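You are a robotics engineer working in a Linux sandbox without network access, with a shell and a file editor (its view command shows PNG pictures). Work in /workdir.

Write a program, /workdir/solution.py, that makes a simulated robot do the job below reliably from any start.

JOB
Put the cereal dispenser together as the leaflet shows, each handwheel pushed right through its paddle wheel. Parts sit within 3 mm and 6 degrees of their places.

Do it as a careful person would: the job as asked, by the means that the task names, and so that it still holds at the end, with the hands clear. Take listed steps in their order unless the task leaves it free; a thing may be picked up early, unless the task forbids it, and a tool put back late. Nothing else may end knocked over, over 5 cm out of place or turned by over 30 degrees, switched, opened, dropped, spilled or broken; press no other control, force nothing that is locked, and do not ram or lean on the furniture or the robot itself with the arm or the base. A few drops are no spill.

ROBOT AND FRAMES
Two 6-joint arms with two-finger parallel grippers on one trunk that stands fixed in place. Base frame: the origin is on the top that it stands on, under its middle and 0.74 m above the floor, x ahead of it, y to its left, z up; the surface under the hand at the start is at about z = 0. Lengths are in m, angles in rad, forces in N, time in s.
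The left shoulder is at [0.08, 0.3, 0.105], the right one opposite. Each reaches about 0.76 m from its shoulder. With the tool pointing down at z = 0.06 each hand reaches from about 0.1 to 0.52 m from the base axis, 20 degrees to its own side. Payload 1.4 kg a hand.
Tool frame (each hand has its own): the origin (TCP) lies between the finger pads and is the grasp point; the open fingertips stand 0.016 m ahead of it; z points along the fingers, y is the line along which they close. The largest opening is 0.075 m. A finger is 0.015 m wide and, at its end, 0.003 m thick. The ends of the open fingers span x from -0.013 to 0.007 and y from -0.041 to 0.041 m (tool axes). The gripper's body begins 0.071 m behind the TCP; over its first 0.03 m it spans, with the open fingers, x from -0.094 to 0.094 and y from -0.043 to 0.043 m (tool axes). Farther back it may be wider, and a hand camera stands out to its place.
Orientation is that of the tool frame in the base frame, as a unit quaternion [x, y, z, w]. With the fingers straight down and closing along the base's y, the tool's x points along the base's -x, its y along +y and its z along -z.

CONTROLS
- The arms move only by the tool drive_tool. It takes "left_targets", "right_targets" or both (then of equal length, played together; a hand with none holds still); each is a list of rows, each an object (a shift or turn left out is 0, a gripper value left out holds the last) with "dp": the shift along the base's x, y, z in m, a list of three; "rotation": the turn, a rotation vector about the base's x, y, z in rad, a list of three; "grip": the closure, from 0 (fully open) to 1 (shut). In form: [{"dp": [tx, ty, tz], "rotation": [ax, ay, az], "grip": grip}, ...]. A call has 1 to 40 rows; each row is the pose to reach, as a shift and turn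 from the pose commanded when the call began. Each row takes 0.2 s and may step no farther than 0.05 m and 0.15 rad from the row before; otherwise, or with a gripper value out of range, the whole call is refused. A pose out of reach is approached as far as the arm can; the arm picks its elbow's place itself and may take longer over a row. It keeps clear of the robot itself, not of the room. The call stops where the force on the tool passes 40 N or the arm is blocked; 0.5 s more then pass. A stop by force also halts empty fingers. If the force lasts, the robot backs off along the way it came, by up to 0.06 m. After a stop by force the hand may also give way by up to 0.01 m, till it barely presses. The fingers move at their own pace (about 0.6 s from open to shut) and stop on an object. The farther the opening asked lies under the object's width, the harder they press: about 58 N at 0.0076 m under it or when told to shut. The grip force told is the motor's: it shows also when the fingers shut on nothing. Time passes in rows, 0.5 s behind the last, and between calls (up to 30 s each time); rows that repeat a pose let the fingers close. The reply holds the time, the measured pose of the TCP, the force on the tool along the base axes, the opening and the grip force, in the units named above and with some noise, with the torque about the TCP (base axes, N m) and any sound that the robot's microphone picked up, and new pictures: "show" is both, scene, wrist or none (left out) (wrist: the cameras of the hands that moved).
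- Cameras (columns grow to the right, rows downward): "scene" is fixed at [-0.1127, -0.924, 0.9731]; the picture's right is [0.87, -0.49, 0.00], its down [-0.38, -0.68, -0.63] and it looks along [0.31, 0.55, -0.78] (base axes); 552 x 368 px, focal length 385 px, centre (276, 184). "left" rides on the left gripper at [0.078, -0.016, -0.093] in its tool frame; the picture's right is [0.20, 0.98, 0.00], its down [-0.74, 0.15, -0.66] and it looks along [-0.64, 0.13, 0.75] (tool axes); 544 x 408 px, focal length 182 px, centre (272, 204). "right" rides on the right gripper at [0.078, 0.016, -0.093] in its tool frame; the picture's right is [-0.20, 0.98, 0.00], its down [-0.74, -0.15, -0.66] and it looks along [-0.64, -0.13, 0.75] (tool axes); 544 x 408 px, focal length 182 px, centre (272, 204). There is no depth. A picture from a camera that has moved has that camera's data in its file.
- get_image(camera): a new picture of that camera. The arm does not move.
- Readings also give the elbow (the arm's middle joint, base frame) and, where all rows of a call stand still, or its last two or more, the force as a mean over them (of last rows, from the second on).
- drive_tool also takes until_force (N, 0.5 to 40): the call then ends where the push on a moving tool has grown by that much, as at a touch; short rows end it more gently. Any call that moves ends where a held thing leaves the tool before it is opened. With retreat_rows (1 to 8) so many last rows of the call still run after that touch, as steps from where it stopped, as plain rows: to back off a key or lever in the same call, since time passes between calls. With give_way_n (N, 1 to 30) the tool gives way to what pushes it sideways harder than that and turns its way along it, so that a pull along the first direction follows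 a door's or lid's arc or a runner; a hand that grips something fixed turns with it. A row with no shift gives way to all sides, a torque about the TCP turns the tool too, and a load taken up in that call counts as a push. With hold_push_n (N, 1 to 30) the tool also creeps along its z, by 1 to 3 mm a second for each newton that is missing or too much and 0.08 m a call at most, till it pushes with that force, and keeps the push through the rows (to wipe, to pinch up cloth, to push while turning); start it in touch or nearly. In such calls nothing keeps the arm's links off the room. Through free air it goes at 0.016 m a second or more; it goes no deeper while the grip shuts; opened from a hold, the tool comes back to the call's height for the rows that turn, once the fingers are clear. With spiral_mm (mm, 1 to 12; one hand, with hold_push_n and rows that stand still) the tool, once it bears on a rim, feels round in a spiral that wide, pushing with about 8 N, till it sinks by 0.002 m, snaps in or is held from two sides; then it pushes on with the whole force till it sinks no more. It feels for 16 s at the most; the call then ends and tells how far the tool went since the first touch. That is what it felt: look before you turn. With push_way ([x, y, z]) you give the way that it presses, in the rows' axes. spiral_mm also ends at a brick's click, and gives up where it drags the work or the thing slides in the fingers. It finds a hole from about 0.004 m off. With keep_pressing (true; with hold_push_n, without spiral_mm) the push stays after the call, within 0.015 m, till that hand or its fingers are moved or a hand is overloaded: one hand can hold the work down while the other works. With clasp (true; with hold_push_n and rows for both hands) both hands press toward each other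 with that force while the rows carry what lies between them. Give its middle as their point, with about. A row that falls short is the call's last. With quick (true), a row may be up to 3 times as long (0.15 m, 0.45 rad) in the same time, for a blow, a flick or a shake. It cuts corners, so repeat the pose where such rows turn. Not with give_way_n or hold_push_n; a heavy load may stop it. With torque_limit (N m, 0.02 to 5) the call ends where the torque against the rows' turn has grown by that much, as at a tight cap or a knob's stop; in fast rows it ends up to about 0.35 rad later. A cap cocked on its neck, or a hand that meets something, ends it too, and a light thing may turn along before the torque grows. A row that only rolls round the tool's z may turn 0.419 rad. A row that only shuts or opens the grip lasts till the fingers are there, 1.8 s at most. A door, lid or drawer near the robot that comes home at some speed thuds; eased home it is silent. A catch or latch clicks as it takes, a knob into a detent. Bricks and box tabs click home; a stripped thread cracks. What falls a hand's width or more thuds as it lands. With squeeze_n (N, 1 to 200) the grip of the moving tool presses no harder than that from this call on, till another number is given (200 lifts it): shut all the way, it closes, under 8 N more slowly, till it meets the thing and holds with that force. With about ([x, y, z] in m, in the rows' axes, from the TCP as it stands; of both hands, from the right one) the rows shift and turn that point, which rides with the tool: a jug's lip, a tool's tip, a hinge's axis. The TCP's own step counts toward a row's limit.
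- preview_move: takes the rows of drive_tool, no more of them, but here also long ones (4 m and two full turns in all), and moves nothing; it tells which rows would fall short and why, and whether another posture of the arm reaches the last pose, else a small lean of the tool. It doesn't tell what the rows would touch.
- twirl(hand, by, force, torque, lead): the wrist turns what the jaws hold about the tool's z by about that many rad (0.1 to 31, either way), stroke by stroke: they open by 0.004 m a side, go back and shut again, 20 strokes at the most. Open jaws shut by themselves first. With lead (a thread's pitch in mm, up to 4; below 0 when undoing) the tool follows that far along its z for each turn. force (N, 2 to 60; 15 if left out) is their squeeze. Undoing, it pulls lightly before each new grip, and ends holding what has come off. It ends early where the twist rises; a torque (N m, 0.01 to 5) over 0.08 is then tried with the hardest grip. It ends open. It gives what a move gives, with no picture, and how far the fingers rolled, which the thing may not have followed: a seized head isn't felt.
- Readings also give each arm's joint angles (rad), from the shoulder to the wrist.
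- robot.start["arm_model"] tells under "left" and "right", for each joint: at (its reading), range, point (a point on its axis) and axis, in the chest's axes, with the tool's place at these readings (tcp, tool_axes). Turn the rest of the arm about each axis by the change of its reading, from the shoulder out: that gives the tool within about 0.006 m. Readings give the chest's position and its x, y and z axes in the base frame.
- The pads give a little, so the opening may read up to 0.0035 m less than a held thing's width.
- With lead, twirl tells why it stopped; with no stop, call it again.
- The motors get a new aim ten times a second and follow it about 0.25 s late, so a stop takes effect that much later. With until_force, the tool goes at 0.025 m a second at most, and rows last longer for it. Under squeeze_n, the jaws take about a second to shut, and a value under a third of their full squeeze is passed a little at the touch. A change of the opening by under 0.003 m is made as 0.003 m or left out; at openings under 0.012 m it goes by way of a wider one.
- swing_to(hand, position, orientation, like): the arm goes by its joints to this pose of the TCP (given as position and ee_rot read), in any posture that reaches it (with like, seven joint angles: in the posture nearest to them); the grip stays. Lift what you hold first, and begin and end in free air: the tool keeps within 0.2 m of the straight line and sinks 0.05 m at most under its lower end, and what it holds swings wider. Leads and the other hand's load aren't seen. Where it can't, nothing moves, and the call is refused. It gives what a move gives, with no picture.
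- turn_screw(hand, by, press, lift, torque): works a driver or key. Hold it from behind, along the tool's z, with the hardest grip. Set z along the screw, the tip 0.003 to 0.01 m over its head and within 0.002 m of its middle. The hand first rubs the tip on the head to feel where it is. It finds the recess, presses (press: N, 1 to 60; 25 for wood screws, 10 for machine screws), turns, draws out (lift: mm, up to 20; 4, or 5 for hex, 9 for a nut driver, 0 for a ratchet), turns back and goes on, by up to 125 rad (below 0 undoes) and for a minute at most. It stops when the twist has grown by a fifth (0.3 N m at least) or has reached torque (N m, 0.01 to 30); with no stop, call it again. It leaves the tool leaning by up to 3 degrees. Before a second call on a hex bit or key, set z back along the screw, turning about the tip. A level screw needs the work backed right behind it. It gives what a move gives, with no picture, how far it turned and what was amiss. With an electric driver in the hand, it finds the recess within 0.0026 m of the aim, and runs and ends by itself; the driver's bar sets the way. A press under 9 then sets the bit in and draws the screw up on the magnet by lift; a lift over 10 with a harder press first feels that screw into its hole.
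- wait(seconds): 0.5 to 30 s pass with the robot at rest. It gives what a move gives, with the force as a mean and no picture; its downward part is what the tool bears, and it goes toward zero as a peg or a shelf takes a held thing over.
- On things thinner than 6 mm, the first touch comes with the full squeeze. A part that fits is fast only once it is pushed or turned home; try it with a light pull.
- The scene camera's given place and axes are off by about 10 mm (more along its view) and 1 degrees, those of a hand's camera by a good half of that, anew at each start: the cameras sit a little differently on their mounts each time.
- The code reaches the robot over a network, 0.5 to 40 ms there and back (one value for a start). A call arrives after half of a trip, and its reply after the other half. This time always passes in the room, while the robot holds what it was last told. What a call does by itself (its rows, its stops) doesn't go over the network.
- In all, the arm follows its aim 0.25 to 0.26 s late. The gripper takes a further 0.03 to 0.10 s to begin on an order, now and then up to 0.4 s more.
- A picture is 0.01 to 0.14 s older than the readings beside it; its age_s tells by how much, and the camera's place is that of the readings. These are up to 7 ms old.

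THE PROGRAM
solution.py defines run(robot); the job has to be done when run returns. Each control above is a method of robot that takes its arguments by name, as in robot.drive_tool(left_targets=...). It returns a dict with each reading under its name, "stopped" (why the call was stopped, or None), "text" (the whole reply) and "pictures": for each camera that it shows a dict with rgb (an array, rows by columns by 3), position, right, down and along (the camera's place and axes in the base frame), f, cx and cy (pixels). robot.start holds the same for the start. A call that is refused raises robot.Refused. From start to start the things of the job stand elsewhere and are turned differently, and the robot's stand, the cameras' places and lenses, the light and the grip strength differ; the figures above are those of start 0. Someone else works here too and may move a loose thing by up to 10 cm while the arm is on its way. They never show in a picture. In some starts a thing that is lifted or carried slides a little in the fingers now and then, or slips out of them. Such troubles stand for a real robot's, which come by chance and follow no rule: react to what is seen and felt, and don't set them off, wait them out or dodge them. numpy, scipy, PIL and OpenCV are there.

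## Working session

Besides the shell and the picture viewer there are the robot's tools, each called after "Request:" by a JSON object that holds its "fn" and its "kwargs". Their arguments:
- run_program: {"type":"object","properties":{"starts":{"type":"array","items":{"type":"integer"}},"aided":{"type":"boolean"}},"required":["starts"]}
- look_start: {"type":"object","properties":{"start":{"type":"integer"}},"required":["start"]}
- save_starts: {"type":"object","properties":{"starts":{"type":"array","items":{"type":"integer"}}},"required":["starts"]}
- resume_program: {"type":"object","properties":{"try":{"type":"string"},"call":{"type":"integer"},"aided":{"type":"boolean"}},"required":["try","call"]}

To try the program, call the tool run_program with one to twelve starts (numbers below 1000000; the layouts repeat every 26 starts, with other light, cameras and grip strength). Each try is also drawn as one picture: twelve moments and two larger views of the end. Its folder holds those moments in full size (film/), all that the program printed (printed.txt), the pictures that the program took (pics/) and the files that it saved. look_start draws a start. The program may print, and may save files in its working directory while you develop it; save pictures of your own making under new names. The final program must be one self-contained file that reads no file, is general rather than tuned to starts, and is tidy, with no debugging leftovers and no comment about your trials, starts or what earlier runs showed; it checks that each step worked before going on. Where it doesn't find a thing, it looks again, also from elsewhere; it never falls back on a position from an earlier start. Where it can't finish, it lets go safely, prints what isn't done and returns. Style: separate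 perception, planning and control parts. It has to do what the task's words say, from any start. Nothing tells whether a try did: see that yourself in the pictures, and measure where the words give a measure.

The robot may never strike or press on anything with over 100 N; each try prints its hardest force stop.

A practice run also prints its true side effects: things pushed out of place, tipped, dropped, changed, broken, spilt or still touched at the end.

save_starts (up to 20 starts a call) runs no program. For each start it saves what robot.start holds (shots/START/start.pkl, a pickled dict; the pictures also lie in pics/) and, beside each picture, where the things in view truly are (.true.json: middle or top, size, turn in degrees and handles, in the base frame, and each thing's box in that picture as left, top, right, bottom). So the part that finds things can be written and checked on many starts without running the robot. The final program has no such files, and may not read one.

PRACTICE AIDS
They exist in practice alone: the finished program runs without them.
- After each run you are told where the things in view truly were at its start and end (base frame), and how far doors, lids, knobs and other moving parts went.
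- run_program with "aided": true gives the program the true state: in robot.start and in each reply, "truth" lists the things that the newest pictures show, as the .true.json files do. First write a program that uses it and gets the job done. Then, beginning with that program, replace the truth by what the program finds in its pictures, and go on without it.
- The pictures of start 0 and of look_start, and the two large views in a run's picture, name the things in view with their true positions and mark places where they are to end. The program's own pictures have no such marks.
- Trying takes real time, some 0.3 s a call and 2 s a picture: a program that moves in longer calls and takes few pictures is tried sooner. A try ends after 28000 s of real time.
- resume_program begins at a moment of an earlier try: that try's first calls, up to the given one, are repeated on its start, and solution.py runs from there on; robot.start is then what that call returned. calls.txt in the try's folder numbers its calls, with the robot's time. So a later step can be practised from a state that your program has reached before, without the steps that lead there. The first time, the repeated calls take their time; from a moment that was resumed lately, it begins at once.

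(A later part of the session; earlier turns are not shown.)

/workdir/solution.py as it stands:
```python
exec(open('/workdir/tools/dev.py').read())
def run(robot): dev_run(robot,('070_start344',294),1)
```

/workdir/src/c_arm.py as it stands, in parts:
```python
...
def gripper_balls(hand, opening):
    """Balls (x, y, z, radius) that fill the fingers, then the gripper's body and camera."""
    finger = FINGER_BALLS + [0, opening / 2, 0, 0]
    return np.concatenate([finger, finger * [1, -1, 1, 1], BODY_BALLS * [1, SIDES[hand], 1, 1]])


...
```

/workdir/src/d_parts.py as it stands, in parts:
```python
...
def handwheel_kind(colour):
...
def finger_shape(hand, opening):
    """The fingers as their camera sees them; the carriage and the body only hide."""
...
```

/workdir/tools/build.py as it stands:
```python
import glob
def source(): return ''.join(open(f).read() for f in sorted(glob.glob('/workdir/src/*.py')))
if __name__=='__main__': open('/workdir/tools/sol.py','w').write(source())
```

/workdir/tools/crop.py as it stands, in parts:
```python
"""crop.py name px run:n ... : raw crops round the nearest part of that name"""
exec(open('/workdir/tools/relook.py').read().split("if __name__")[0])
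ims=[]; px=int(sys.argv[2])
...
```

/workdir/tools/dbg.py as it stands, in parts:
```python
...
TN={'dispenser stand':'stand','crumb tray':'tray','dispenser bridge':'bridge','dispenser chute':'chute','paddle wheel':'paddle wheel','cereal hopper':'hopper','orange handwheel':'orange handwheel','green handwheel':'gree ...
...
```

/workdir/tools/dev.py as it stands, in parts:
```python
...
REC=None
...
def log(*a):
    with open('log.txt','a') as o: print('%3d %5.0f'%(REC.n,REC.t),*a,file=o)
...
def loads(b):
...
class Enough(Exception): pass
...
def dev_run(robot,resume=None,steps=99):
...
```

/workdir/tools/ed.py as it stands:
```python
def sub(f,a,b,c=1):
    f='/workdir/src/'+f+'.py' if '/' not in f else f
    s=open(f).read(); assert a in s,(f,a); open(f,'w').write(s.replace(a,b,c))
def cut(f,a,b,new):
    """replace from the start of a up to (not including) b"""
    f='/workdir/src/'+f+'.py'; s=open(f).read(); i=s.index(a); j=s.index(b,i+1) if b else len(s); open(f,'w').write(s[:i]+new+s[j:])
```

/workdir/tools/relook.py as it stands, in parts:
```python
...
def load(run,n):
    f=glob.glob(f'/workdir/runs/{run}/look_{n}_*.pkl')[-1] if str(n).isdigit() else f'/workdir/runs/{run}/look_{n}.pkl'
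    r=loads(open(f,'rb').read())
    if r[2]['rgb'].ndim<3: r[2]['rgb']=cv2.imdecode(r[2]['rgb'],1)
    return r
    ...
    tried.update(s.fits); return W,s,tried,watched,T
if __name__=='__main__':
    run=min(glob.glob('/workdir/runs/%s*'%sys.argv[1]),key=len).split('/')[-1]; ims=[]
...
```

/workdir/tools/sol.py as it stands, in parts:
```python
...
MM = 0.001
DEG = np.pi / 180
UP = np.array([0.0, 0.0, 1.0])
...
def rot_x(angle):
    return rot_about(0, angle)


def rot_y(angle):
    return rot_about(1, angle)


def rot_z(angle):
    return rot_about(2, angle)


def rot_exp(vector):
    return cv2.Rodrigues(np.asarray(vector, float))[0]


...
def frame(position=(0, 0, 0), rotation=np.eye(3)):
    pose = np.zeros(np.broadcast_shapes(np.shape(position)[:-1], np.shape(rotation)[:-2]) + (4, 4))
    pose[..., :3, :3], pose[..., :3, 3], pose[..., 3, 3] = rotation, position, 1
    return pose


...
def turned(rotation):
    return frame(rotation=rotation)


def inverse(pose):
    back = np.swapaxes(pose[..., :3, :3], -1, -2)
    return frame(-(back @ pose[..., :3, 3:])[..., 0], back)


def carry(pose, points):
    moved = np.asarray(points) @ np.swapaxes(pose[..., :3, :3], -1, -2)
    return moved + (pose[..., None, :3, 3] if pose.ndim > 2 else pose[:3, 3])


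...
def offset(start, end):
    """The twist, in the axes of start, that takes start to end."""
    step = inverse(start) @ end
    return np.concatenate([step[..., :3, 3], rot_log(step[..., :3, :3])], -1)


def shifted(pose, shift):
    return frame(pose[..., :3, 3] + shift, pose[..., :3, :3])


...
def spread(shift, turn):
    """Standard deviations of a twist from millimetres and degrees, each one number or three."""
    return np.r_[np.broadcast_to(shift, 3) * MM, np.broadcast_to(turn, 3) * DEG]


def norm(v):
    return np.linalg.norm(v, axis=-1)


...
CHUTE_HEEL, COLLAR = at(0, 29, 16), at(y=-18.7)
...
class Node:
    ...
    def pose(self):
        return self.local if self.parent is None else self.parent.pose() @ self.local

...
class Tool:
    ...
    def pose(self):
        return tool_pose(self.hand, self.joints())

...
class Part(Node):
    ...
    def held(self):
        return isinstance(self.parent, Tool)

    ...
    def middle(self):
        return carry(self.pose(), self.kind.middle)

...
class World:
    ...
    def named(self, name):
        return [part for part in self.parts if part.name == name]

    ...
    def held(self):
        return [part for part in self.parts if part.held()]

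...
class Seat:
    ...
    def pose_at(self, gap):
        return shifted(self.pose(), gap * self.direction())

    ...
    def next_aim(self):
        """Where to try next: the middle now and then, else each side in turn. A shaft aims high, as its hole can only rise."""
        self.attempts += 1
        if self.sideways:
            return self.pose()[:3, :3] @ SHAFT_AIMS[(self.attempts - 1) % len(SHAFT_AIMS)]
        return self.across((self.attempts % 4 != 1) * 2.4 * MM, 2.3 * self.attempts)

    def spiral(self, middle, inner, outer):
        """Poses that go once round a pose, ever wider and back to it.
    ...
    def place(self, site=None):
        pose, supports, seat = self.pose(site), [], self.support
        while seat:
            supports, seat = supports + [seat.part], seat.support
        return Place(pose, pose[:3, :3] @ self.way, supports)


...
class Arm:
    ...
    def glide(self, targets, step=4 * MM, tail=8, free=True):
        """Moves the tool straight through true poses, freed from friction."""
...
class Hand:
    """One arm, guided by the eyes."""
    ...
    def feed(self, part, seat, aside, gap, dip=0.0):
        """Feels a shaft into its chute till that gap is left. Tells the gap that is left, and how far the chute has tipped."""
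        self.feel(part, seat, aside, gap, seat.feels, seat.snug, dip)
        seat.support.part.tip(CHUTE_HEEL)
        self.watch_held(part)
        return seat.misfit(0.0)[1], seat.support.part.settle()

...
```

Request:
{"fn": "resume_program", "kwargs": {"try": "070_start344", "call": 294, "aided": true}}

```text
start 344: the program crashed; ended at 720 s after 24 calls; force stops 0; side effects: cd chute0 is still touched; cd knob0 is still touched; picture: runs/076_start344/film.png
truly, at the start (base frame, m): dispenser stand middle [0.269, -0.302, 0.065], turned -99.0 degrees; crumb tray middle [0.278, -0.786, 0.01], turned -23.0 degrees; dispenser bridge middle [0.252, 0.188, 0.006], turned -10.0 degrees; dispenser chute middle [0.155, -0.1, 0.033], turned -77.0 degrees; paddle wheel middle [0.147, -0.007, 0.019], turned -87.0 degrees; orange handwheel middle [0.217, 0.062, 0.017], turned -90.0 degrees; cereal hopper middle [0.321, -0.075, 0.065], turned -87.0 degrees; orange hopper lid middle [0.349, 0.054, 0.016], turned -95.0 degrees; dispenser chute middle [0.147, -0.534, 0.033], turned -90.0 degrees; paddle wheel middle [0.117, -0.611, 0.019], turned -75.0 degrees; green handwheel middle [0.217, -0.662, 0.017], turned -90.0 degrees; cereal hopper middle [0.426, -0.489, 0.065], turned -85.0 degrees; green hopper lid middle [0.352, -0.635, 0.016], turned -80.0 degrees; dispenser leaflet middle [0.602, -0.021, 0.133], turned -89.0 degrees; card deck middle [0.585, 0.62, 0.01], turned -83.0 degrees
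truly, at the end (base frame, m): dispenser stand middle [0.309, -0.242, 0.065], turned -98.0 degrees; crumb tray middle [0.308, -0.242, 0.026], turned 82.0 degrees; dispenser bridge middle [0.31, -0.242, 0.116], turned 82.0 degrees; dispenser chute middle [0.319, -0.184, 0.14], turned -98.0 degrees; paddle wheel middle [0.32, -0.184, 0.158], turned -97.0 degrees; orange handwheel middle [0.3, -0.181, 0.157], turned -97.0 degrees; cereal hopper middle [0.115, 0.112, 0.065], turned -23.0 degrees; orange hopper lid middle [0.349, 0.054, 0.016], turned -95.0 degrees; dispenser chute middle [0.302, -0.301, 0.139], turned -98.0 degrees; paddle wheel middle [0.302, -0.301, 0.157], turned 82.0 degrees; green handwheel middle [0.217, -0.662, 0.017], turned -90.0 degrees; cereal hopper middle [0.426, -0.489, 0.065], turned -85.0 degrees; green hopper lid middle [0.352, -0.635, 0.016], turned -80.0 degrees; dispenser leaflet middle [0.602, -0.021, 0.133], turned -89.0 degrees
odule>
  File "solution.py", line 2, in run
    def run(robot): dev_run(robot,('070_start344',294),1)
                    ~~~~~~~^^^^^^^^^^^^^^^^^^^^^^^^^^^^^^
  File "<string>", line 138, in dev_run
  File "/workdir/tools/sol.py", line 2788, in assemble
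    if not self.step():
           ~~~~~~~~~^^
  File "<string>", line 76, in g
  File "/workdir/tools/sol.py", line 2781, in step
    self.carry_out(move)
    ~~~~~~~~~~~~~~^^^^^^
  File "<string>", line 76, in g
  File "/workdir/tools/sol.py", line 2703, in carry_out
    shown = hand.put(part, put, move.seat)
  File "/workdir/tools/sol.py", line 2581, in put
    self.insert(part, seat)
    ~~~~~~~~~~~^^^^^^^^^^^^
  File "/workdir/tools/sol.py", line 2505, in insert
    if self.engage(part, seat):
       ~~~~~~~~~~~^^^^^^^^^^^^
  File "/workdir/tools/sol.py", line 2486, in engage
    return (self.nest if seat.railed else self.thread)(part, seat)
           ~~~~~~~~~~~~~~~~~~~~~~~~~~~~~~~~~~~~~~~~~~~^^^^^^^^^^^^
  File "/workdir/tools/sol.py", line 2465, in thread
    gap, _ = self.feed(part, seat, low, 0.0, dip)
             ~~~~~~~~~^^^^^^^^^^^^^^^^^^^^^^^^^^^
  File "<string>", line 76, in g
  File "/workdir/tools/sol.py", line 2448, in feed
    self.feel(part, seat, aside, gap, seat.feels, seat.snug, dip)
    ~~~~~~~~~^^^^^^^^^^^^^^^^^^^^^^^^^^^^^^^^^^^^^^^^^^^^^^^^^^^^
  File "/workdir/tools/sol.py", line 2438, in feel
    self.arm.sweep(seat.spiral(target(beyond), inner, outer) @ inverse(part.local))
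                   ~~~~~~~~~~~^^^^^^^^^^^^^^^^^^^^^^^^^^^^^^
  File "/workdir/tools/sol.py", line 1720, in spiral
    return middle @ COLLAR @ turned(rot_exp(np.cross([0, 1, 0], shifts @ middle[:3, :3]) / self.depth)) @ inverse(COLLAR)
                                    ~~~~~~~^^^^^^^^^^^^^^^^^^^^^^^^^^^^^^^^^^^^^^^^^^^^^^^^^^^^^^^^^^^
  File "/workdir/tools/sol.py", line 43, in rot_exp
    return cv2.Rodrigues(np.asarray(vector, float))[0]
           ~~~~~~~~~~~~~^^^^^^^^^^^^^^^^^^^^^^^^^^^
cv2.error: OpenCV(4.12.0) /io/opencv/modules/calib3d/src/calibration_base.cpp:131: error: (-2:Unspecified error) in function 'void cv::Rodrigues(cv::InputArray, cv::OutputArray, cv::OutputArray)'
> Input matrix must be 1x3 or 3x1 for a rotation vector, or 3x3 for a rotation matrix:
>     '((srcSz == Size(3, 1) || srcSz == Size(1, 3)) && srccn == 1) || (srcSz == Size(1, 1) && srccn == 3) || (srcSz == Size(3, 3) && srccn == 1)'
> where
>     'srcSz' is [3 x 12]
```

```bash
cd /workdir; awk '$1>=316' runs/076*/log.txt | grep -v "misfit@6" | cut -c1-130 | head -50
```

```text
316   707   glide err [-1.7  0.7  0.8] [-0.3  0.1 -0.1] F [-1.1, 2.0, -1.6]
318   720   glide err [-7.7  2.2  3. ] [ 0.1  1.1 -0.8] F [-2.6, 2.4, -0.8]
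318   720    misfit@0 0.4 5.7 [-0.7 -5.6  1.3 -1.1 -0.1 -0.8]
```

```bash
cd /workdir; export OMP_NUM_THREADS=1 OPENBLAS_NUM_THREADS=1
python3 - <<'EOF'
exec(open('/workdir/tools/ed.py').read())
sub('k_plan','''            return middle @ COLLAR @ turned(rot_exp(np.cross([0, 1, 0], shifts @ middle[:3, :3]) / self.depth)) @ inverse(COLLAR)
''','''            aside, _, up = (shifts @ middle[:3, :3]).T / self.depth
            return middle @ COLLAR @ turned(rot_z(-aside) @ rot_x(up)) @ inverse(COLLAR)
''')
EOF
python3 tools/build.py; python3 -c "
exec(open('/workdir/tools/dev.py').read())
j=loads(open('/workdir/runs/070_start344/cp_294.pkl','rb').read()); s=j.planner.seats[6]
P=s.spiral(s.pose(),0.001,0.0025); print((carry(inverse(s.pose())@P,np.array([[0,0.0425,0]]))[:,0]/MM).round(1))"
```

```text
[[-1.  42.5  0. ]
 [-0.8 42.5  0.8]
 [-0.  42.5  1.3]
 [ 1.  42.5  1.1]
 [ 1.7 42.5  0. ]
 [ 1.3 42.5 -1.3]
 [ 0.1 42.5 -2. ]
 [-1.5 42.5 -1.6]
 [-2.3 42.5 -0.1]
 [-1.9 42.4  1.7]
 [-0.4 42.5  1.2]
 [ 0.  42.5  0. ]]
```

Request:
{"fn": "resume_program", "kwargs": {"try": "070_start344", "call": 294, "aided": true}}

```text
start 344: the program ran to its end; ended at 814 s after 51 calls; force stops 0; side effects: none; picture: runs/077_start344/film.png
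truly, at the start (base frame, m): dispenser stand middle [0.269, -0.302, 0.065], turned -99.0 degrees; crumb tray middle [0.278, -0.786, 0.01], turned -23.0 degrees; dispenser bridge middle [0.252, 0.188, 0.006], turned -10.0 degrees; dispenser chute middle [0.155, -0.1, 0.033], turned -77.0 degrees; paddle wheel middle [0.147, -0.007, 0.019], turned -87.0 degrees; orange handwheel middle [0.217, 0.062, 0.017], turned -90.0 degrees; cereal hopper middle [0.321, -0.075, 0.065], turned -87.0 degrees; orange hopper lid middle [0.349, 0.054, 0.016], turned -95.0 degrees; dispenser chute middle [0.147, -0.534, 0.033], turned -90.0 degrees; paddle wheel middle [0.117, -0.611, 0.019], turned -75.0 degrees; green handwheel middle [0.217, -0.662, 0.017], turned -90.0 degrees; cereal hopper middle [0.426, -0.489, 0.065], turned -85.0 degrees; green hopper lid middle [0.352, -0.635, 0.016], turned -80.0 degrees; dispenser leaflet middle [0.602, -0.021, 0.133], turned -89.0 degrees; card deck middle [0.585, 0.62, 0.01], turned -83.0 degrees
truly, at the end (base frame, m): dispenser stand middle [0.31, -0.242, 0.065], turned -98.0 degrees; crumb tray middle [0.309, -0.242, 0.026], turned 82.0 degrees; dispenser bridge middle [0.31, -0.242, 0.116], turned 82.0 degrees; dispenser chute middle [0.319, -0.184, 0.139], turned -98.0 degrees; paddle wheel middle [0.319, -0.184, 0.157], turned -97.0 degrees; orange handwheel middle [0.308, -0.183, 0.157], turned -98.0 degrees; cereal hopper middle [0.115, 0.112, 0.065], turned -23.0 degrees; orange hopper lid middle [0.349, 0.054, 0.016], turned -95.0 degrees; dispenser chute middle [0.303, -0.301, 0.139], turned -98.0 degrees; paddle wheel middle [0.304, -0.301, 0.157], turned 82.0 degrees; green handwheel middle [0.217, -0.662, 0.017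], turned -90.0 degrees; cereal hopper middle [0.426, -0.489, 0.065], turned -85.0 degrees; green hopper lid middle [0.352, -0.635, 0.016], turned -80.0 degrees; dispenser leaflet middle [0.602, -0.021, 0.133], turned -89.0 degrees
```

```bash
cd /workdir; awk '$1>=313' runs/077*/log.txt | grep -v "misfit@6" | cut -c1-130 | head -50
```

```text
313   703  look left  orha 0.52/53
314   708   glide err [ 1.   2.  -0.1] [ 0.1 -0.2  0.3] F [-1.0, -0.4, -0.5]
314   708    misfit@54 2.7 -0.8 [-2.3  0.8  1.   0.1  0.1  0.3]
315   708  look left  orha 0.56/49
315   708    misfit@0 1.4 54.8 [ -1.2 -54.8  -1.    1.1   0.1   0.1]
315   708  FEED to 54 dip 0.0 aside [0 0 1] -> 54.8 tilt 1.3 true 53.4 cht 0 hwt 90 z 157 x -1.1
316   712   glide err [ 0.1  0.1 -0.1] [0.2 0.1 0.2] F [1.7, -2.3, 0.0]
316   712    misfit@48 0.8 -0.1 [-0.2  0.1  0.8 -0.1  0.2  0.2]
317   712  look left  orha 0.60/45
317   712    misfit@0 0.6 47.0 [ -0.2 -47.   -1.3   1.4   0.3   0.3]
317   712  FEED to 48 dip 0.0 aside [0 0 1] -> 47.0 tilt 1.3 true 46.2 cht 0 hwt 90 z 157 x 0.0
318   715   glide err [0.7 0.1 0.6] [-0.  -0.1 -0. ] F [1.5, -1.5, -0.1]
320   727   glide err [-6.6  2.3  3.1] [ 0.1  1.4 -0.7] F [1.1, -0.6, 2.4]
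320   727    misfit@0 0.5 4.7 [-1.  -4.7  1.2 -1.4 -0.1 -0.7]
321   734   circle 12 F [-0.7, -0.2, 2.0]
321   734    misfit@0 0.7 5.1 [ 0.1 -5.   1.5 -1.4  0.1 -0.7]
323   743   circle 19 F [-2.7, 3.2, -0.3]
324   743  look left  orha 0.63/38
324   743    misfit@0 3.9 4.3 [ 0.4 -4.3  4.4 -0.9 -0.4 -1.2]
324   743  FEED to 0 dip 0.0 aside [ 0  0 -1] -> 4.3 tilt 0.0 true 8.5 cht 5 hwt 90 z 161 x -0.8
325   746   glide err [-1.4 -0.6  1.9] [-0.5  0.2 -0.5] F [1.0, -0.5, -0.1]
326   751   glide err [-8.4  1.4  3.3] [ 0.3  1.6 -1. ] F [0.1, -1.5, 2.0]
326   751    misfit@0 1.6 6.3 [ 0.4 -6.4  1.3 -0.2  0.1 -1. ]
327   758   circle 12 F [-0.4, -0.8, 1.9]
327   758    misfit@0 1.9 6.6 [ 0.8 -6.7  1.3 -0.2  0.1 -0.9]
329   767   circle 19 F [-1.5, 0.9, 1.2]
330   767  look left  orha 0.63/38
330   767    misfit@0 5.0 4.4 [ 0.4 -4.5  4.4  0.7 -0.4 -0.9]
330   767  FEED to 0 dip -1.5 aside [ 0  0 -1] -> 4.4 tilt 0.0 true 8.2 cht 4 hwt 92 z 161 x -0.8
331   770   glide err [ 0.8 -0.5  1.7] [-0.7  0.  -0.4] F [1.3, -1.0, -0.1]
332   775   glide err [-8.4  1.2  4. ] [-0.1  1.5 -0.7] F [-0.3, 0.0, 1.4]
332   775    misfit@0 1.0 6.5 [ 0.4 -6.3  2.1 -3.  -0.3 -0.7]
333   781   circle 12 F [-0.8, -0.7, 1.8]
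333   781    misfit@0 1.5 6.6 [ 0.9 -6.3  2.4 -3.2  0.2 -0.9]
335   791   circle 19 F [-4.0, 4.2, -1.1]
336   791  look left  orha 0.65/37
336   791    misfit@0 2.9 4.7 [ 0.6 -4.5  4.3 -2.5 -0.8 -1.2]
336   791  FEED to 0 dip 1.5 aside [ 0  0 -1] -> 4.7 tilt 0.0 true 8.5 cht 5 hwt 89 z 161 x -0.8
336   791    misfit@0 2.9 4.7 [ 0.6 -4.5  4.3 -2.5 -0.8 -1.2]
338   793   grip 47 -> 47.3
338   793    misfit@0 0.0 0.0 [0. 0. 0. 0. 0. 0.]
339   798   glide err [ 0.4 -0.5  1.8] [-0.4  0.1 -0.2] F [-0.1, 0.3, 0.2]
340   799   grip 9 -> 8.6
341   804   glide err [-2.3  0.9  3.5] [-0.1  0.5 -0.1] F [-1.3, 1.3, -0.1]
342   808   glide err [-0.1  0.7  2.7] [-0.5 -0.1 -0. ] F [-1.0, 3.2, -1.1]
343   808   grip 47 -> 47.8
344   814   glide err [ 1.1 -0.1  1.6] [-0.3 -0.1  0.2] F [-0.1, -0.6, -0.7]
345   814  look left  orha 0.63/42
345   814   verify orha True 0.21
345   814   DONE orange handwheel [ 0.2 -0.6 -0.1  0.   2.   0.1] T [-58.1 -10.2 157. ] yaw 0 tilt 91 z [0.131, 0.182] bel [-0. -0
```

```bash
cd /workdir; cat > tools/grid_exp.py <<'EOF'
exec(open('/workdir/tools/dev.py').read())
def truegap(part,seat):
    T=REC.T; R=seat.place().supports[-1].pose()[:3,:3].T; tc=[t for t in T if 'chute' in t['name']]; th=[t for t in T if TN.get(t['name'])==part.name][0]
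    tc=min(tc,key=lambda t:norm(np.array(t['centre'])-th['centre'])); v=R@(np.array(th['centre'])-tc['centre'])/MM
    tp=[t for t in T if 'paddle' in t['name'] and norm(np.array(t['centre'])-tc['centre'])<0.04]
    return '%4.1f cht %d hwt %d z %d yaws %d %d %s'%(-v[1]-10.3+18*np.sin(tc['tilt']*DEG),tc['tilt'],th['tilt'],th['centre'][2]*1000,tc['yaw'],th['yaw'],[(t['yaw'],t['tilt']) for t in tp])
def thread(self,part,seat):
    aside=seat.next_aim()
    for g in(54,47): self.feed(part,seat,aside,g*MM)
    for pitch in PITCHES:
        for yaw in YAWS:
            pose=lambda gap: shifted(seat.pose_at(gap*MM),-1.5*MM*UP)@COLLAR@turned(rot_z(yaw*DEG)@rot_x(pitch*DEG))@inverse(COLLAR)@inverse(part.local)
            self.arm.glide([pose(13)],tail=3,free=False); self.arm.glide([pose(-1)],step=2*MM,tail=3,free=False)
            e=offset(seat.pose(),part.pose())/spread(1,1)
            self.eyes.robot.get_image(camera='scene'); log('GRID pitch',pitch,'yaw',yaw,truegap(part,seat),e.round(1))
    raise Enough()
Hand.thread=thread
PITCHES=(-3,-1.5,0,1.5); YAWS=(-3,-1.5,0,1.5,3)
def run(robot): dev_run(robot,('070_start344',294),1)
EOF
cp tools/grid_exp.py solution.py
```

```text
(no output)
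```

Request:
{"fn": "resume_program", "kwargs": {"try": "070_start344", "call": 294, "aided": true}}

```text
start 344: the program ran to its end; ended at 867 s after 83 calls; force stops 0; side effects: cd chute0 is still touched; cd knob0 is still touched; picture: runs/078_start344/film.png
truly, at the start (base frame, m): dispenser stand middle [0.269, -0.302, 0.065], turned -99.0 degrees; crumb tray middle [0.278, -0.786, 0.01], turned -23.0 degrees; dispenser bridge middle [0.252, 0.188, 0.006], turned -10.0 degrees; dispenser chute middle [0.155, -0.1, 0.033], turned -77.0 degrees; paddle wheel middle [0.147, -0.007, 0.019], turned -87.0 degrees; orange handwheel middle [0.217, 0.062, 0.017], turned -90.0 degrees; cereal hopper middle [0.321, -0.075, 0.065], turned -87.0 degrees; orange hopper lid middle [0.349, 0.054, 0.016], turned -95.0 degrees; dispenser chute middle [0.147, -0.534, 0.033], turned -90.0 degrees; paddle wheel middle [0.117, -0.611, 0.019], turned -75.0 degrees; green handwheel middle [0.217, -0.662, 0.017], turned -90.0 degrees; cereal hopper middle [0.426, -0.489, 0.065], turned -85.0 degrees; green hopper lid middle [0.352, -0.635, 0.016], turned -80.0 degrees; dispenser leaflet middle [0.602, -0.021, 0.133], turned -89.0 degrees; card deck middle [0.585, 0.62, 0.01], turned -83.0 degrees
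truly, at the end (base frame, m): dispenser stand middle [0.309, -0.242, 0.065], turned -98.0 degrees; crumb tray middle [0.308, -0.242, 0.026], turned 82.0 degrees; dispenser bridge middle [0.31, -0.241, 0.116], turned 82.0 degrees; dispenser chute middle [0.318, -0.182, 0.139], turned -96.0 degrees; paddle wheel middle [0.319, -0.181, 0.159], turned -96.0 degrees; orange handwheel middle [0.299, -0.18, 0.157], turned -102.0 degrees; cereal hopper middle [0.115, 0.112, 0.065], turned -23.0 degrees; orange hopper lid middle [0.349, 0.054, 0.016], turned -95.0 degrees; dispenser chute middle [0.303, -0.301, 0.139], turned -98.0 degrees; paddle wheel middle [0.303, -0.3, 0.157], turned 82.0 degrees; green handwheel middle [0.217, -0.662, 0.017], turned -90.0 degrees; cereal hopper middle [0.426, -0.489, 0.065], turned -85.0 degrees; green hopper lid middle [0.352, -0.635, 0.016], turned -80.0 degrees; dispenser leaflet middle [0.602, -0.021, 0.133], turned -89.0 degrees
```

```bash
cd /workdir; grep "GRID\|TROUB" runs/078*/log.txt | cut -c10-150
```

```text
 GRID pitch -3 yaw -3  7.8 cht 3 hwt 87 z 159 yaws -99 -96 [(-99.0, 87)] [-0.9 -3.9  3.1 -3.7 -0.3 -3.3]
 GRID pitch -3 yaw -1.5  8.3 cht 1 hwt 87 z 158 yaws -98 -95 [(-98.0, 89)] [-0.3 -4.5  2.8 -3.6 -0.2 -2. ]
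 GRID pitch -3 yaw 0  7.6 cht 2 hwt 87 z 158 yaws -98 -94 [(-97.0, 88)] [ 0.2 -3.6  3.3 -3.6 -0.3 -0.7]
 GRID pitch -3 yaw 1.5  8.3 cht 1 hwt 88 z 158 yaws -98 -93 [(-97.0, 89)] [ 0.9 -3.7  3.4 -3.4 -0.3  0.8]
 GRID pitch -3 yaw 3  8.2 cht 1 hwt 88 z 158 yaws -97 -92 [(-97.0, 89)] [ 0.7 -3.6  3.7 -3.  -0.8  2.2]
 GRID pitch -1.5 yaw -3  9.1 cht 1 hwt 89 z 158 yaws -99 -99 [(-99.0, 89)] [ 0.3 -5.2  3.9 -2.3 -0.8 -3.5]
 GRID pitch -1.5 yaw -1.5  8.0 cht 0 hwt 90 z 157 yaws -98 -98 [(-98.0, 90)] [ 0.2 -5.3  2.8 -1.8 -0.6 -2. ]
 GRID pitch -1.5 yaw 0  8.0 cht 0 hwt 90 z 156 yaws -98 -97 [(-97.0, 90)] [ 0.9 -5.4  2.6 -2.  -0.5 -0.7]
 GRID pitch -1.5 yaw 1.5  8.0 cht 0 hwt 90 z 157 yaws -98 -96 [(-97.0, 90)] [ 1.4 -4.5  2.6 -1.7 -0.7  0.9]
 GRID pitch -1.5 yaw 3  7.8 cht 0 hwt 90 z 157 yaws -97 -95 [(-96.0, 90)] [ 1.1 -4.7  2.9 -1.7 -0.6  2.1]
 GRID pitch 0 yaw -3 10.3 cht 1 hwt 91 z 157 yaws -98 -102 [(-99.0, 90)] [ 1.4 -5.7  3.4 -1.1 -0.2 -3.7]
 GRID pitch 0 yaw -1.5  9.9 cht 0 hwt 91 z 157 yaws -98 -101 [(-99.0, 90)] [ 0.9 -5.4  2.9 -0.8 -0.6 -2.3]
 GRID pitch 0 yaw 0  9.0 cht 0 hwt 92 z 157 yaws -98 -100 [(-98.0, 91)] [ 1.5 -4.8  3.2 -0.8 -0.4 -0.6]
 GRID pitch 0 yaw 1.5  9.0 cht 0 hwt 92 z 157 yaws -98 -99 [(-97.0, 91)] [ 2.  -4.8  3.  -0.6 -0.7  0.6]
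 GRID pitch 0 yaw 3  8.8 cht 0 hwt 92 z 157 yaws -96 -98 [(-96.0, 92)] [ 0.5 -5.6  3.4 -0.1 -0.9  1.9]
 GRID pitch 1.5 yaw -3  9.0 cht 0 hwt 93 z 157 yaws -99 -106 [(-100.0, 92)] [ 0.8 -6.2  3.2  0.8 -0.8 -3.9]
 GRID pitch 1.5 yaw -1.5 10.1 cht 0 hwt 94 z 157 yaws -98 -104 [(-98.0, 92)] [ 1.4 -5.6  3.3  0.9 -0.7 -2.3]
 GRID pitch 1.5 yaw 0  9.0 cht 0 hwt 94 z 157 yaws -98 -103 [(-97.0, 93)] [ 1.5 -4.9  3.4  1.  -0.6 -0.8]
 GRID pitch 1.5 yaw 1.5  9.3 cht 1 hwt 94 z 158 yaws -98 -102 [(-97.0, 94)] [ 0.9 -4.1  4.1  1.2 -0.7  0.5]
 GRID pitch 1.5 yaw 3  8.8 cht 0 hwt 94 z 157 yaws -96 -102 [(-96.0, 94)] [ 0.5 -5.3  3.4  1.3 -1.   1.8]
```

```bash
cd /workdir; export OMP_NUM_THREADS=1 OPENBLAS_NUM_THREADS=1; sed -n 1,110p src/j_room.py; grep -n "def gripper_balls" -B12 -A22 src/c_arm.py
```

```text
# ======================================================================================
# Planning: keeping clear of the room
# ======================================================================================

FIXTURES = [(at(0, 0, 55), (48, 48, 55)), (at(-45, 0, 250), (45, 30, 150)),
            (at(60, 300, 10), (36, 100, 10)), (at(60, -300, 10), (36, 100, 10)),
            (at(470, 100, 0, rot_y(25 * DEG)) @ at(50, 0, 150), (50, 350, 150))]
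FAR_ENOUGH, FINGER_TRUST, TREMOR_ROOM, OVERHEAD = 0.06, 6 * MM, 3 * MM, 0.165
FOOT_OFFSET, FOOT_HALF = np.array([0.007, 0, 0]), np.array([0.029, 0.109, 0.062])
OWN_RADII = np.r_[0.047, LINK_RADII[:5] - 4 * MM]
LEVERS = np.array([0.5, 0.5, 0.4, 0.3, 0.25, 0.15])


class Room:
    """Boxes around the fixtures, the parts of a layout and the arm that rests."""

    def __init__(self, layout, extras):
        boxes = [(pose, np.array(half) * MM, None) for pose, half in FIXTURES + extras]
        boxes += [(pose @ frame(centre), half, part) for part, pose in layout.items() for centre, half in part.kind.shape.boxes]
        poses, self.halves, self.owners = (np.array(column) for column in zip(*boxes))
        self.centres, self.axes = poses[:, :3, 3], poses[:, :3, :3]
        self.reach = (np.abs(self.axes) @ self.halves[..., None])[..., 0] + FAR_ENOUGH

    def gaps(self, points, trusted=()):
        """Each point's distance from the nearest box; the trusted parts count as a little farther off."""
        flat = points.reshape(-1, 3)
        near = np.all((self.centres + self.reach > flat.min(0)) & (self.centres - self.reach < flat.max(0)), 1)
        axes = self.axes[near].transpose(2, 0, 1)
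        local = axes.astype(np.float32) @ flat.T.astype(np.float32) - np.sum(axes * self.centres[near], 2, np.float32)[..., None]
        outside = np.maximum(np.abs(local) - self.halves[near].T[..., None].astype(np.float32), 0)
        distances = np.sqrt(np.sum(outside * outside, 0))
        distances[[owner in trusted for owner in self.owners[near]]] += FINGER_TRUST
        return distances.min(0, initial=1.0).reshape(points.shape[:-1])

    def floor_gaps(self, points, below=0.14, cell=4 * MM):
        """Each point's distance, as seen from above, from the boxes that begin below that height."""
        free = np.ones(np.ceil((TABLE_HIGH - TABLE_LOW) / cell).astype(int)[::-1], np.uint8)
        signs = np.stack(np.meshgrid(*3 * [(-1, 1)]), -1).reshape(-1, 3)
        for centre, axes, half in zip(self.centres, self.axes, self.halves):
            corners = centre + signs * half @ axes.T
            if corners[:, 2].min() < below:
                cv2.fillConvexPoly(free, cv2.convexHull(np.round((corners[:, :2] - TABLE_LOW) / cell).astype(np.int32)), 0)
        gaps = cv2.distanceTransform(np.pad(free[1:-1, 1:-1], 1), cv2.DIST_L2, 5) * cell
        cells = np.clip(np.round((points[..., :2] - TABLE_LOW) / cell).astype(int), 0, np.array(free.shape[::-1]) - 1)
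        return gaps[cells[..., 1], cells[..., 0]]


class Body:
    """An arm in a room, with its opening and the points of what it carries, in the tool's axes."""

    def __init__(self, tool, room, opening, load=np.zeros((0, 3))):
        self.hand, self.spare, self.room, self.laden = tool.hand, tool.spare, room, len(load) > 0
        self.misreading = tool.misreading()
        self.balls = np.concatenate([gripper_balls(tool.hand, opening), np.c_[load, np.full(len(load), 2 * MM)]])

    def own_gaps(self, q):
        """The gaps from the hand to the arm's own shoulder, links and foot; the robot goes by its readings for these."""
        points, axes, tool = arm_chain(self.hand, q - self.misreading)
        hand, own = carry(tool, self.balls[:, :3]), np.concatenate([points[:, 1:2], link_centres(points, axes)[:, :5]], 1)
        foot = norm(np.maximum(np.abs(hand - (arm_root(self.hand) + FOOT_OFFSET) * [1, 1, 0]) - FOOT_HALF, 0))
        return np.minimum((norm(hand[:, :, None] - own[:, None]) - OWN_RADII).min(2), foot) - self.balls[:, 3] - TREMOR_ROOM

    def clearance(self, q, trusted=None):
        """The least gap to the room and to the arm itself. Fingers may come near the trusted parts and the table."""
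        points, axes, tool = arm_chain(self.hand, q)
        hand, radii = carry(tool, self.balls[:, :3]), self.balls[:, 3]
        fingers, rest = hand[:, :FINGER_COUNT], hand[:, FINGER_COUNT:]
        credit = 0.0 if trusted is None else FINGER_TRUST
        gaps = [np.minimum(self.room.gaps(fingers, trusted or ()), fingers[..., 2] + credit) - radii[:FINGER_COUNT],
                np.minimum(self.room.gaps(rest), rest[..., 2]) - radii[FINGER_COUNT:],
                self.room.gaps(link_centres(points, axes)) - LINK_RADII, self.own_gaps(q)]
        return np.minimum(np.concatenate(gaps, 1).min(1), FAR_ENOUGH)


def posture(hand, azimuth, radius, height, pitch):
    """Joint angles that put the tool that far from the shoulder's axis and over the table, leaning outward."""
    pose = frame(arm_root(hand) * [1, 1, 0], rot_z(azimuth)) @ frame(np.stack([radius, 0 * radius, height], -1), rot_y(-pitch) @ FINGERS_DOWN)
    return joints_for(hand, pose)


def arm_boxes(hand, q):
    """Boxes, as (pose, half sizes in millimetres), around an arm; the robot wants much room at its links."""
    points, axes, tool = arm_chain(hand, q)
    boxes = [(frame(centre), 3 * [radius / MM + 45 - 15 * (k < 3)]) for k, (centre, radius) in enumerate(zip(link_centres(points, axes), LINK_RADII))]
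    return boxes + [(frame(arm_root(hand) - 0.03 * UP), (48, 48, 78)), (tool @ at(6, 0, -115), (103, 50, 50)),
                    (tool @ at(-30, 0, -26), (45, 50, 42))]


def between(start, end, spacing):
    shares = np.linspace(0, 1, int(np.abs(end - start) @ LEVERS / spacing) + 2)
    return start + shares[:, None] * (end - start)


def dense(path, spacing):
    return np.concatenate([between(a, b, spacing)[:-1] for a, b in zip(path, path[1:])] + [path[-1:]])


class Route:
    """Finds a way between two postures. An empty hand keeps over the height of all loose things where it can."""

    def __init__(self, body, start, goal):
        self.body, self.ends, self.climb = body, np.array([start, goal]), 0.0
        self.end_gaps, self.end_tools = body.clearance(self.ends), tool_pose(body.hand, self.ends)

    def lay_nodes(self, random):
        """Postures near each end, and travelling postures in between."""
        body, tools = self.body, self.end_tools
        nearby = [shifted(tool, height * way) for tool in tools for way in (UP, -tool[:3, 2])
70-    return np.stack([s * heading, shoulder, elbow, pitch + np.pi - shoulder - elbow, np.pi / 2 - s * lean, -s * roll], -1)
71-
72-
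73-def joint_room(q):
74-    """How far the joints are from their stops, the elbow from being straight and the wrist from locking."""
75-    stops = np.minimum(q - LOWER, UPPER - q).min(-1)
76-    forearm = q[..., 1] + q[..., 2]
77-    knuckle = (0.02 + UPPER_ARM * np.sin(q[..., 1]) + FOREARM[0] * np.sin(forearm) - FOREARM[2] * np.cos(forearm)
78-               + WRIST_DROP * np.sin(forearm + q[..., 3]))
79-    return np.min([stops, (q[..., 2] - 0.72) / 2, (1.2 - np.abs(q[..., 4] - np.pi / 2)) / 2, 3.5 * (knuckle - 0.04)], 0)
80-
81-
82:def gripper_balls(hand, opening):
83-    """Balls (x, y, z, radius) that fill the fingers, then the gripper's body and camera."""
84-    finger = FINGER_BALLS + [0, opening / 2, 0, 0]
85-    return np.concatenate([finger, finger * [1, -1, 1, 1], BODY_BALLS * [1, SIDES[hand], 1, 1]])
86-
87-
88-def link_centres(points, axes):
89-    """Centres of the balls that fill the upper arm, the forearm and the wrist."""
90-    shoulder, elbow, wrist, knuckle = (points[..., k, :] for k in (1, 2, 3, 4))
91-    across = unit(np.cross(wrist - elbow, axes[..., 2, :]))
92-    crook = elbow + 0.23 * (wrist - elbow) + 0.055 * across
93-    ahead = np.cross(axes[..., 3, :], unit(wrist - knuckle))
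94-    centres = [shoulder + share * (elbow - shoulder) for share in (0.3, 0.53, 0.76, 1.0)]
95-    centres += [crook + share * (wrist - crook) for share in (0.0, 0.25, 0.5, 0.75, 1.0)]
96-    return np.stack(centres + [knuckle, knuckle + 0.06 * ahead], -2)
97-
98-
99-def arm_balls(hand, q, opening):
100-    points, axes, tool = arm_chain(hand, q)
101-    gripper = gripper_balls(hand, opening)
102-    centres = np.concatenate([carry(tool, gripper[:, :3]), link_centres(points, axes)], -2)
103-    return centres, np.r_[gripper[:, 3], LINK_RADII]
```

```bash
cd /workdir; export OMP_NUM_THREADS=1 OPENBLAS_NUM_THREADS=1; cat > tools/hwg.py <<'EOF'
"""hwg.py: the gap at which a finger meets the chute, for each first attempt"""
exec(open('/workdir/tools/relook.py').read().split("if __name__")[0])
def meet(hand,toolinseat,opening):
    tr=finger_shape(hand,opening).triangles; w=np.random.default_rng(0).dirichlet((.5,.5,.5),300)
    P=carry(toolinseat,np.einsum('kj,tjc->tkc',w,tr).reshape(-1,3))/MM
    m=(np.abs(P[:,0])<29)&(P[:,2]<15)&(P[:,2]>-35)
    return (P[m,1].max()+18.7) if m.any() else -99
out=[]
for l in open('/tmp/hwb.txt'):
    w=l.split()
    if w[2]!='1' or w[4]!='res': continue
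    run=w[0]; run=[r for r in os.listdir('/workdir/runs') if r.endswith(run)][0]
    W,cam,pic,watched,T=load(run,int(w[3])); p=W.held()[0]; S=W.named('stand')[0].pose()
    tool=inverse(frame(p.pose()[:3,3],S[:3,:3]))@W.tools[cam].pose()
    out.append((meet(cam,tool,W.tools[cam].opening),run[-3:],w[1],w[5],l.split('tz')[1].strip()))
print('  '.join('%.0f:%s%s/%s%s'%(o[0],o[1],o[2],o[3],o[4].replace(' ',',').replace(',,',',').replace('[,','[')) for o in sorted(out)))
EOF
python3 tools/hwg.py
```

```text
-9:351ol/60[10,0,-3]  -9:348gr/-2[0,5,-9]  -8:353ol/-1[10,0,-3]  -8:358ol/-1[9,2,-3]  -8:343ol/-1[10,0,-3]  -8:340gr/-0[0,5,-9]  -8:337ol/-0[10,0,-3]  -8:339gl/1[7,0,-7]  -8:356ol/-2[10,2,-3]  -8:345ol/-1[9,2,-3]  -7:340ol/0[10,0,-3]  -7:370ol/58[9,2,-3]  -7:363ol/-0[10,0,-3]  -7:352ol/1[10,2,-3]  -7:370ol/-0[8,2,-5]  -7:361ol/58[10,2,-3]  -7:346ol/1[10,0,-3]  -7:338ol/-1[10,2,-3]  -7:359ol/-0[10,2,-2]  -6:348ol/-0[9,2,-3]  -6:355ol/-0[10,2,-3]  -6:366ol/0[9,2,-3]  -6:367ol/58[2,,2,-10]  -6:354ol/-0[9,2,-3]  -6:341ol/-1[10,2,-3]  -5:356gr/57[0,5,-9]  -4:343gr/59[0,5,-9]  -4:337gr/-0[0,5,-9]  -4:361gr/-2[0,5,-9]  -4:367gr/-0[0,5,-9]  -4:354gr/60[0,5,-9]  -4:363gr/58[0,5,-9]  -4:366gr/-2[0,5,-9]  -4:352gr/-0[0,5,-9]  -4:365gr/-1[0,5,-9]  -4:369ol/59[10,-2,-3]  -3:355gr/-0[0,5,-9]  -3:350gr/-1[0,5,-9]  -3:341gr/-1[0,5,-9]  -3:370gr/-0[0,5,-9]  -3:336gr/-0[0,5,-9]  -3:351gr/-0[0,5,-9]  -1:346gr/-0[0,3,-9]  -1:347or/0[0,3,-9]  -0:358gr/0[0,4,-9]  -0:359gr/-0[0,3,-9]  -0:338gr/-0[0,3,-9]  0:353gr/0[0,3,-9]  0:347gr/-0[2,3,-9]  2:345gr/2[-2,3,-9]  3:350ol/2[9,4,-2]  4:349gr/2[-5,4,-8]  4:350ol/59[5,4,-8]  4:365ol/3[5,3,-8]  4:339ol/2[5,3,-8]  4:362ol/5[7,4,-7]  4:349ol/2[5,3,-8]  4:336ol/2[5,3,-8]  5:336ol/1[9,3,-2]  5:362ol/6[9,3,-2]  6:362ol/3[5,4,-8]  6:344ol/5[7,1,-7]  6:339gr/6[-3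,2,-9]  7:344ol/3[7,2,-7]  8:344ol/6[10,2,-3]
```

```bash
cd /workdir; export OMP_NUM_THREADS=1 OPENBLAS_NUM_THREADS=1; grep -n "FINGER_BALLS\|FINGER_COUNT\|BODY_BALLS" -A2 src/c_arm.py | head -30; grep -n "def keep_walls_clear" -A6 src/b_shape.py; python3 - <<'EOF'
exec(open('/workdir/tools/dev.py').read())
op=0.0326
tr=finger_shape('left',op).triangles; w=np.random.default_rng(0).dirichlet((.5,.5,.5),200)
P=np.einsum('kj,tjc->tkc',w,tr).reshape(-1,3); B=gripper_balls('left',op)
out=(norm(P[:,None]-B[:,:3])-B[:,3]).min(1)/MM
for z0 in range(-60,20,8):
    m=(P[:,2]/MM>=z0)&(P[:,2]/MM<z0+8); k=np.flatnonzero(m)[out[m].argmax()]; print(z0,out[k].round(1),(P[k]/MM).round(0))
K=handwheel_kind('orange')
for g in K.grasps:
    r=[]
    for roll in(0,15,30,45,60,75,90):
        Q=carry(turned(rot_y(roll*DEG))@g.pose,P)/MM; m=(np.abs(Q[:,0])<29)&(Q[:,2]<15)&(Q[:,2]>-35); r.append(int(round(Q[m,1].max()+18.7)))
    print((g.pose[:3,2]).round(2),(g.pose[:3,0]).round(1),(g.pose[:3,3]/MM).round(0),r)
EOF
```

```text
15:FINGER_BALLS = np.array([  # x, distance outside the pad, z, radius
16-    (3.5, 1.5, 13.5, 2.5), (-3, 1.5, 13.5, 2.5), (-9, 2, 8, 3), (3, 2.5, 3, 3.5), (-16, 3, -2, 4),
17-    (1, 4.5, -12, 5.5), (-25, 4.5, -12, 5.5), (-2, 8, -29, 9), (-21, 8, -29, 9), (-40, 8, -31, 9),
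--
19:BODY_BALLS = np.array(  # x, y toward the camera's side, z, radius
20-    [(x, y, -84, 16) for x in (-8, -44, -80) for y in (-33, 0, 33)]
21-    + [(-44, 0, -115, 33), (-44, 0, -145, 33), (5, 5, -121, 11), (32, 9, -116, 11), (58, 13, -110, 11),
--
24:FINGER_COUNT = 2 * len(FINGER_BALLS)
25-
26-
--
84:    finger = FINGER_BALLS + [0, opening / 2, 0, 0]
85:    return np.concatenate([finger, finger * [1, -1, 1, 1], BODY_BALLS * [1, SIDES[hand], 1, 1]])
86-
87-
88:    def keep_walls_clear(self, half_x, half_y, low, high):
89-        for side in (-1, 1):
90-            self.keep_clear(half_x, 1.5, low, high, y=side * (half_y - 1.5))
91-            self.keep_clear(1.5, half_y, low, high, x=side * (half_x - 1.5))
92-
93-    def skin(self, spacing=26 * MM):
94-        """Points spread over the boxes."""
-60 7.2 [-70. -12. -60.]
-52 6.2 [  6.  17. -44.]
-44 7.8 [-52. -34. -36.]
-36 6.6 [-51.  34. -35.]
-28 5.9 [-32.  18. -20.]
-20 7.8 [-13. -17. -16.]
-12 7.7 [-12. -24. -12.]
-4 6.3 [-5. 17. -3.]
4 4.0 [-15.  17.   6.]
12 2.5 [-8. 16. 13.]
[-0.   -0.5  -0.87] [-0.  -0.9  0.5] [  0. -30.   9.] [53, 100, 104, 107, 105, 106, 105]
[-0.   -0.34 -0.94] [-0.  -0.9  0.3] [  0. -31.  10.] [28, 39, 48, 39, 41, 46, 54]
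[-0.   -0.17 -0.98] [-0.  -1.   0.2] [  0. -33.  10.] [16, 24, 29, 25, 25, 28, 33]
[ 0.  0. -1.] [-0. -1.  0.] [ -0. -35.  10.] [8, 14, 19, 16, 16, 17, 20]
[ 0.    0.17 -0.98] [-0.  -1.  -0.2] [ -0. -37.  11.] [2, 6, 9, 7, 7, 8, 11]
[ 0.    0.34 -0.94] [-0.  -0.9 -0.3] [ -0. -39.  11.] [-2, 0, 3, 1, 1, 2, 3]
[ 0.    0.5  -0.87] [-0.  -0.9 -0.5] [ -0. -40.  11.] [-5, -4, -3, -3, -3, -3, -2]
[ 0.    0.64 -0.77] [-0.  -0.8 -0.6] [ -0. -42.  10.] [-7, -7, -7, -7, -7, -7, -7]
[ 0.    0.77 -0.64] [-0.  -0.6 -0.8] [ -0. -43.   9.] [-9, -9, -9, -9, -9, -9, -9]
[ 0.    0.5  -0.87] [0.  0.9 0.5] [ -0. -38.   9.] [-6, -6, -6, -6, -6, -6, -6]
[ 0.    0.34 -0.94] [0.  0.9 0.3] [ -0. -37.  10.] [-7, -7, -7, -7, -7, -7, -7]
[ 0.    0.17 -0.98] [0.  1.  0.2] [ -0. -35.  10.] [-7, -7, -7, -7, -7, -7, -7]
[ 0.  0. -1.] [0. 1. 0.] [  0. -33.  10.] [-8, -8, -8, -8, -8, -8, -8]
[-0.   -0.17 -0.98] [ 0.   1.  -0.2] [  0. -31.  11.] [-6, -4, -4, -4, -4, -4, -3]
[-0.   -0.34 -0.94] [ 0.   0.9 -0.3] [  0. -29.  11.] [-3, -1, 1, 0, 0, 1, 2]
[-0.   -0.5  -0.87] [ 0.   0.9 -0.5] [  0. -28.  11.] [0, 4, 7, 5, 5, 6, 8]
[-0.   -0.64 -0.77] [ 0.   0.8 -0.6] [  0. -26.  10.] [4, 10, 14, 11, 11, 13, 16]
[-0.   -0.77 -0.64] [ 0.   0.6 -0.8] [  0. -25.   9.] [10, 17, 24, 21, 19, 22, 27]
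```

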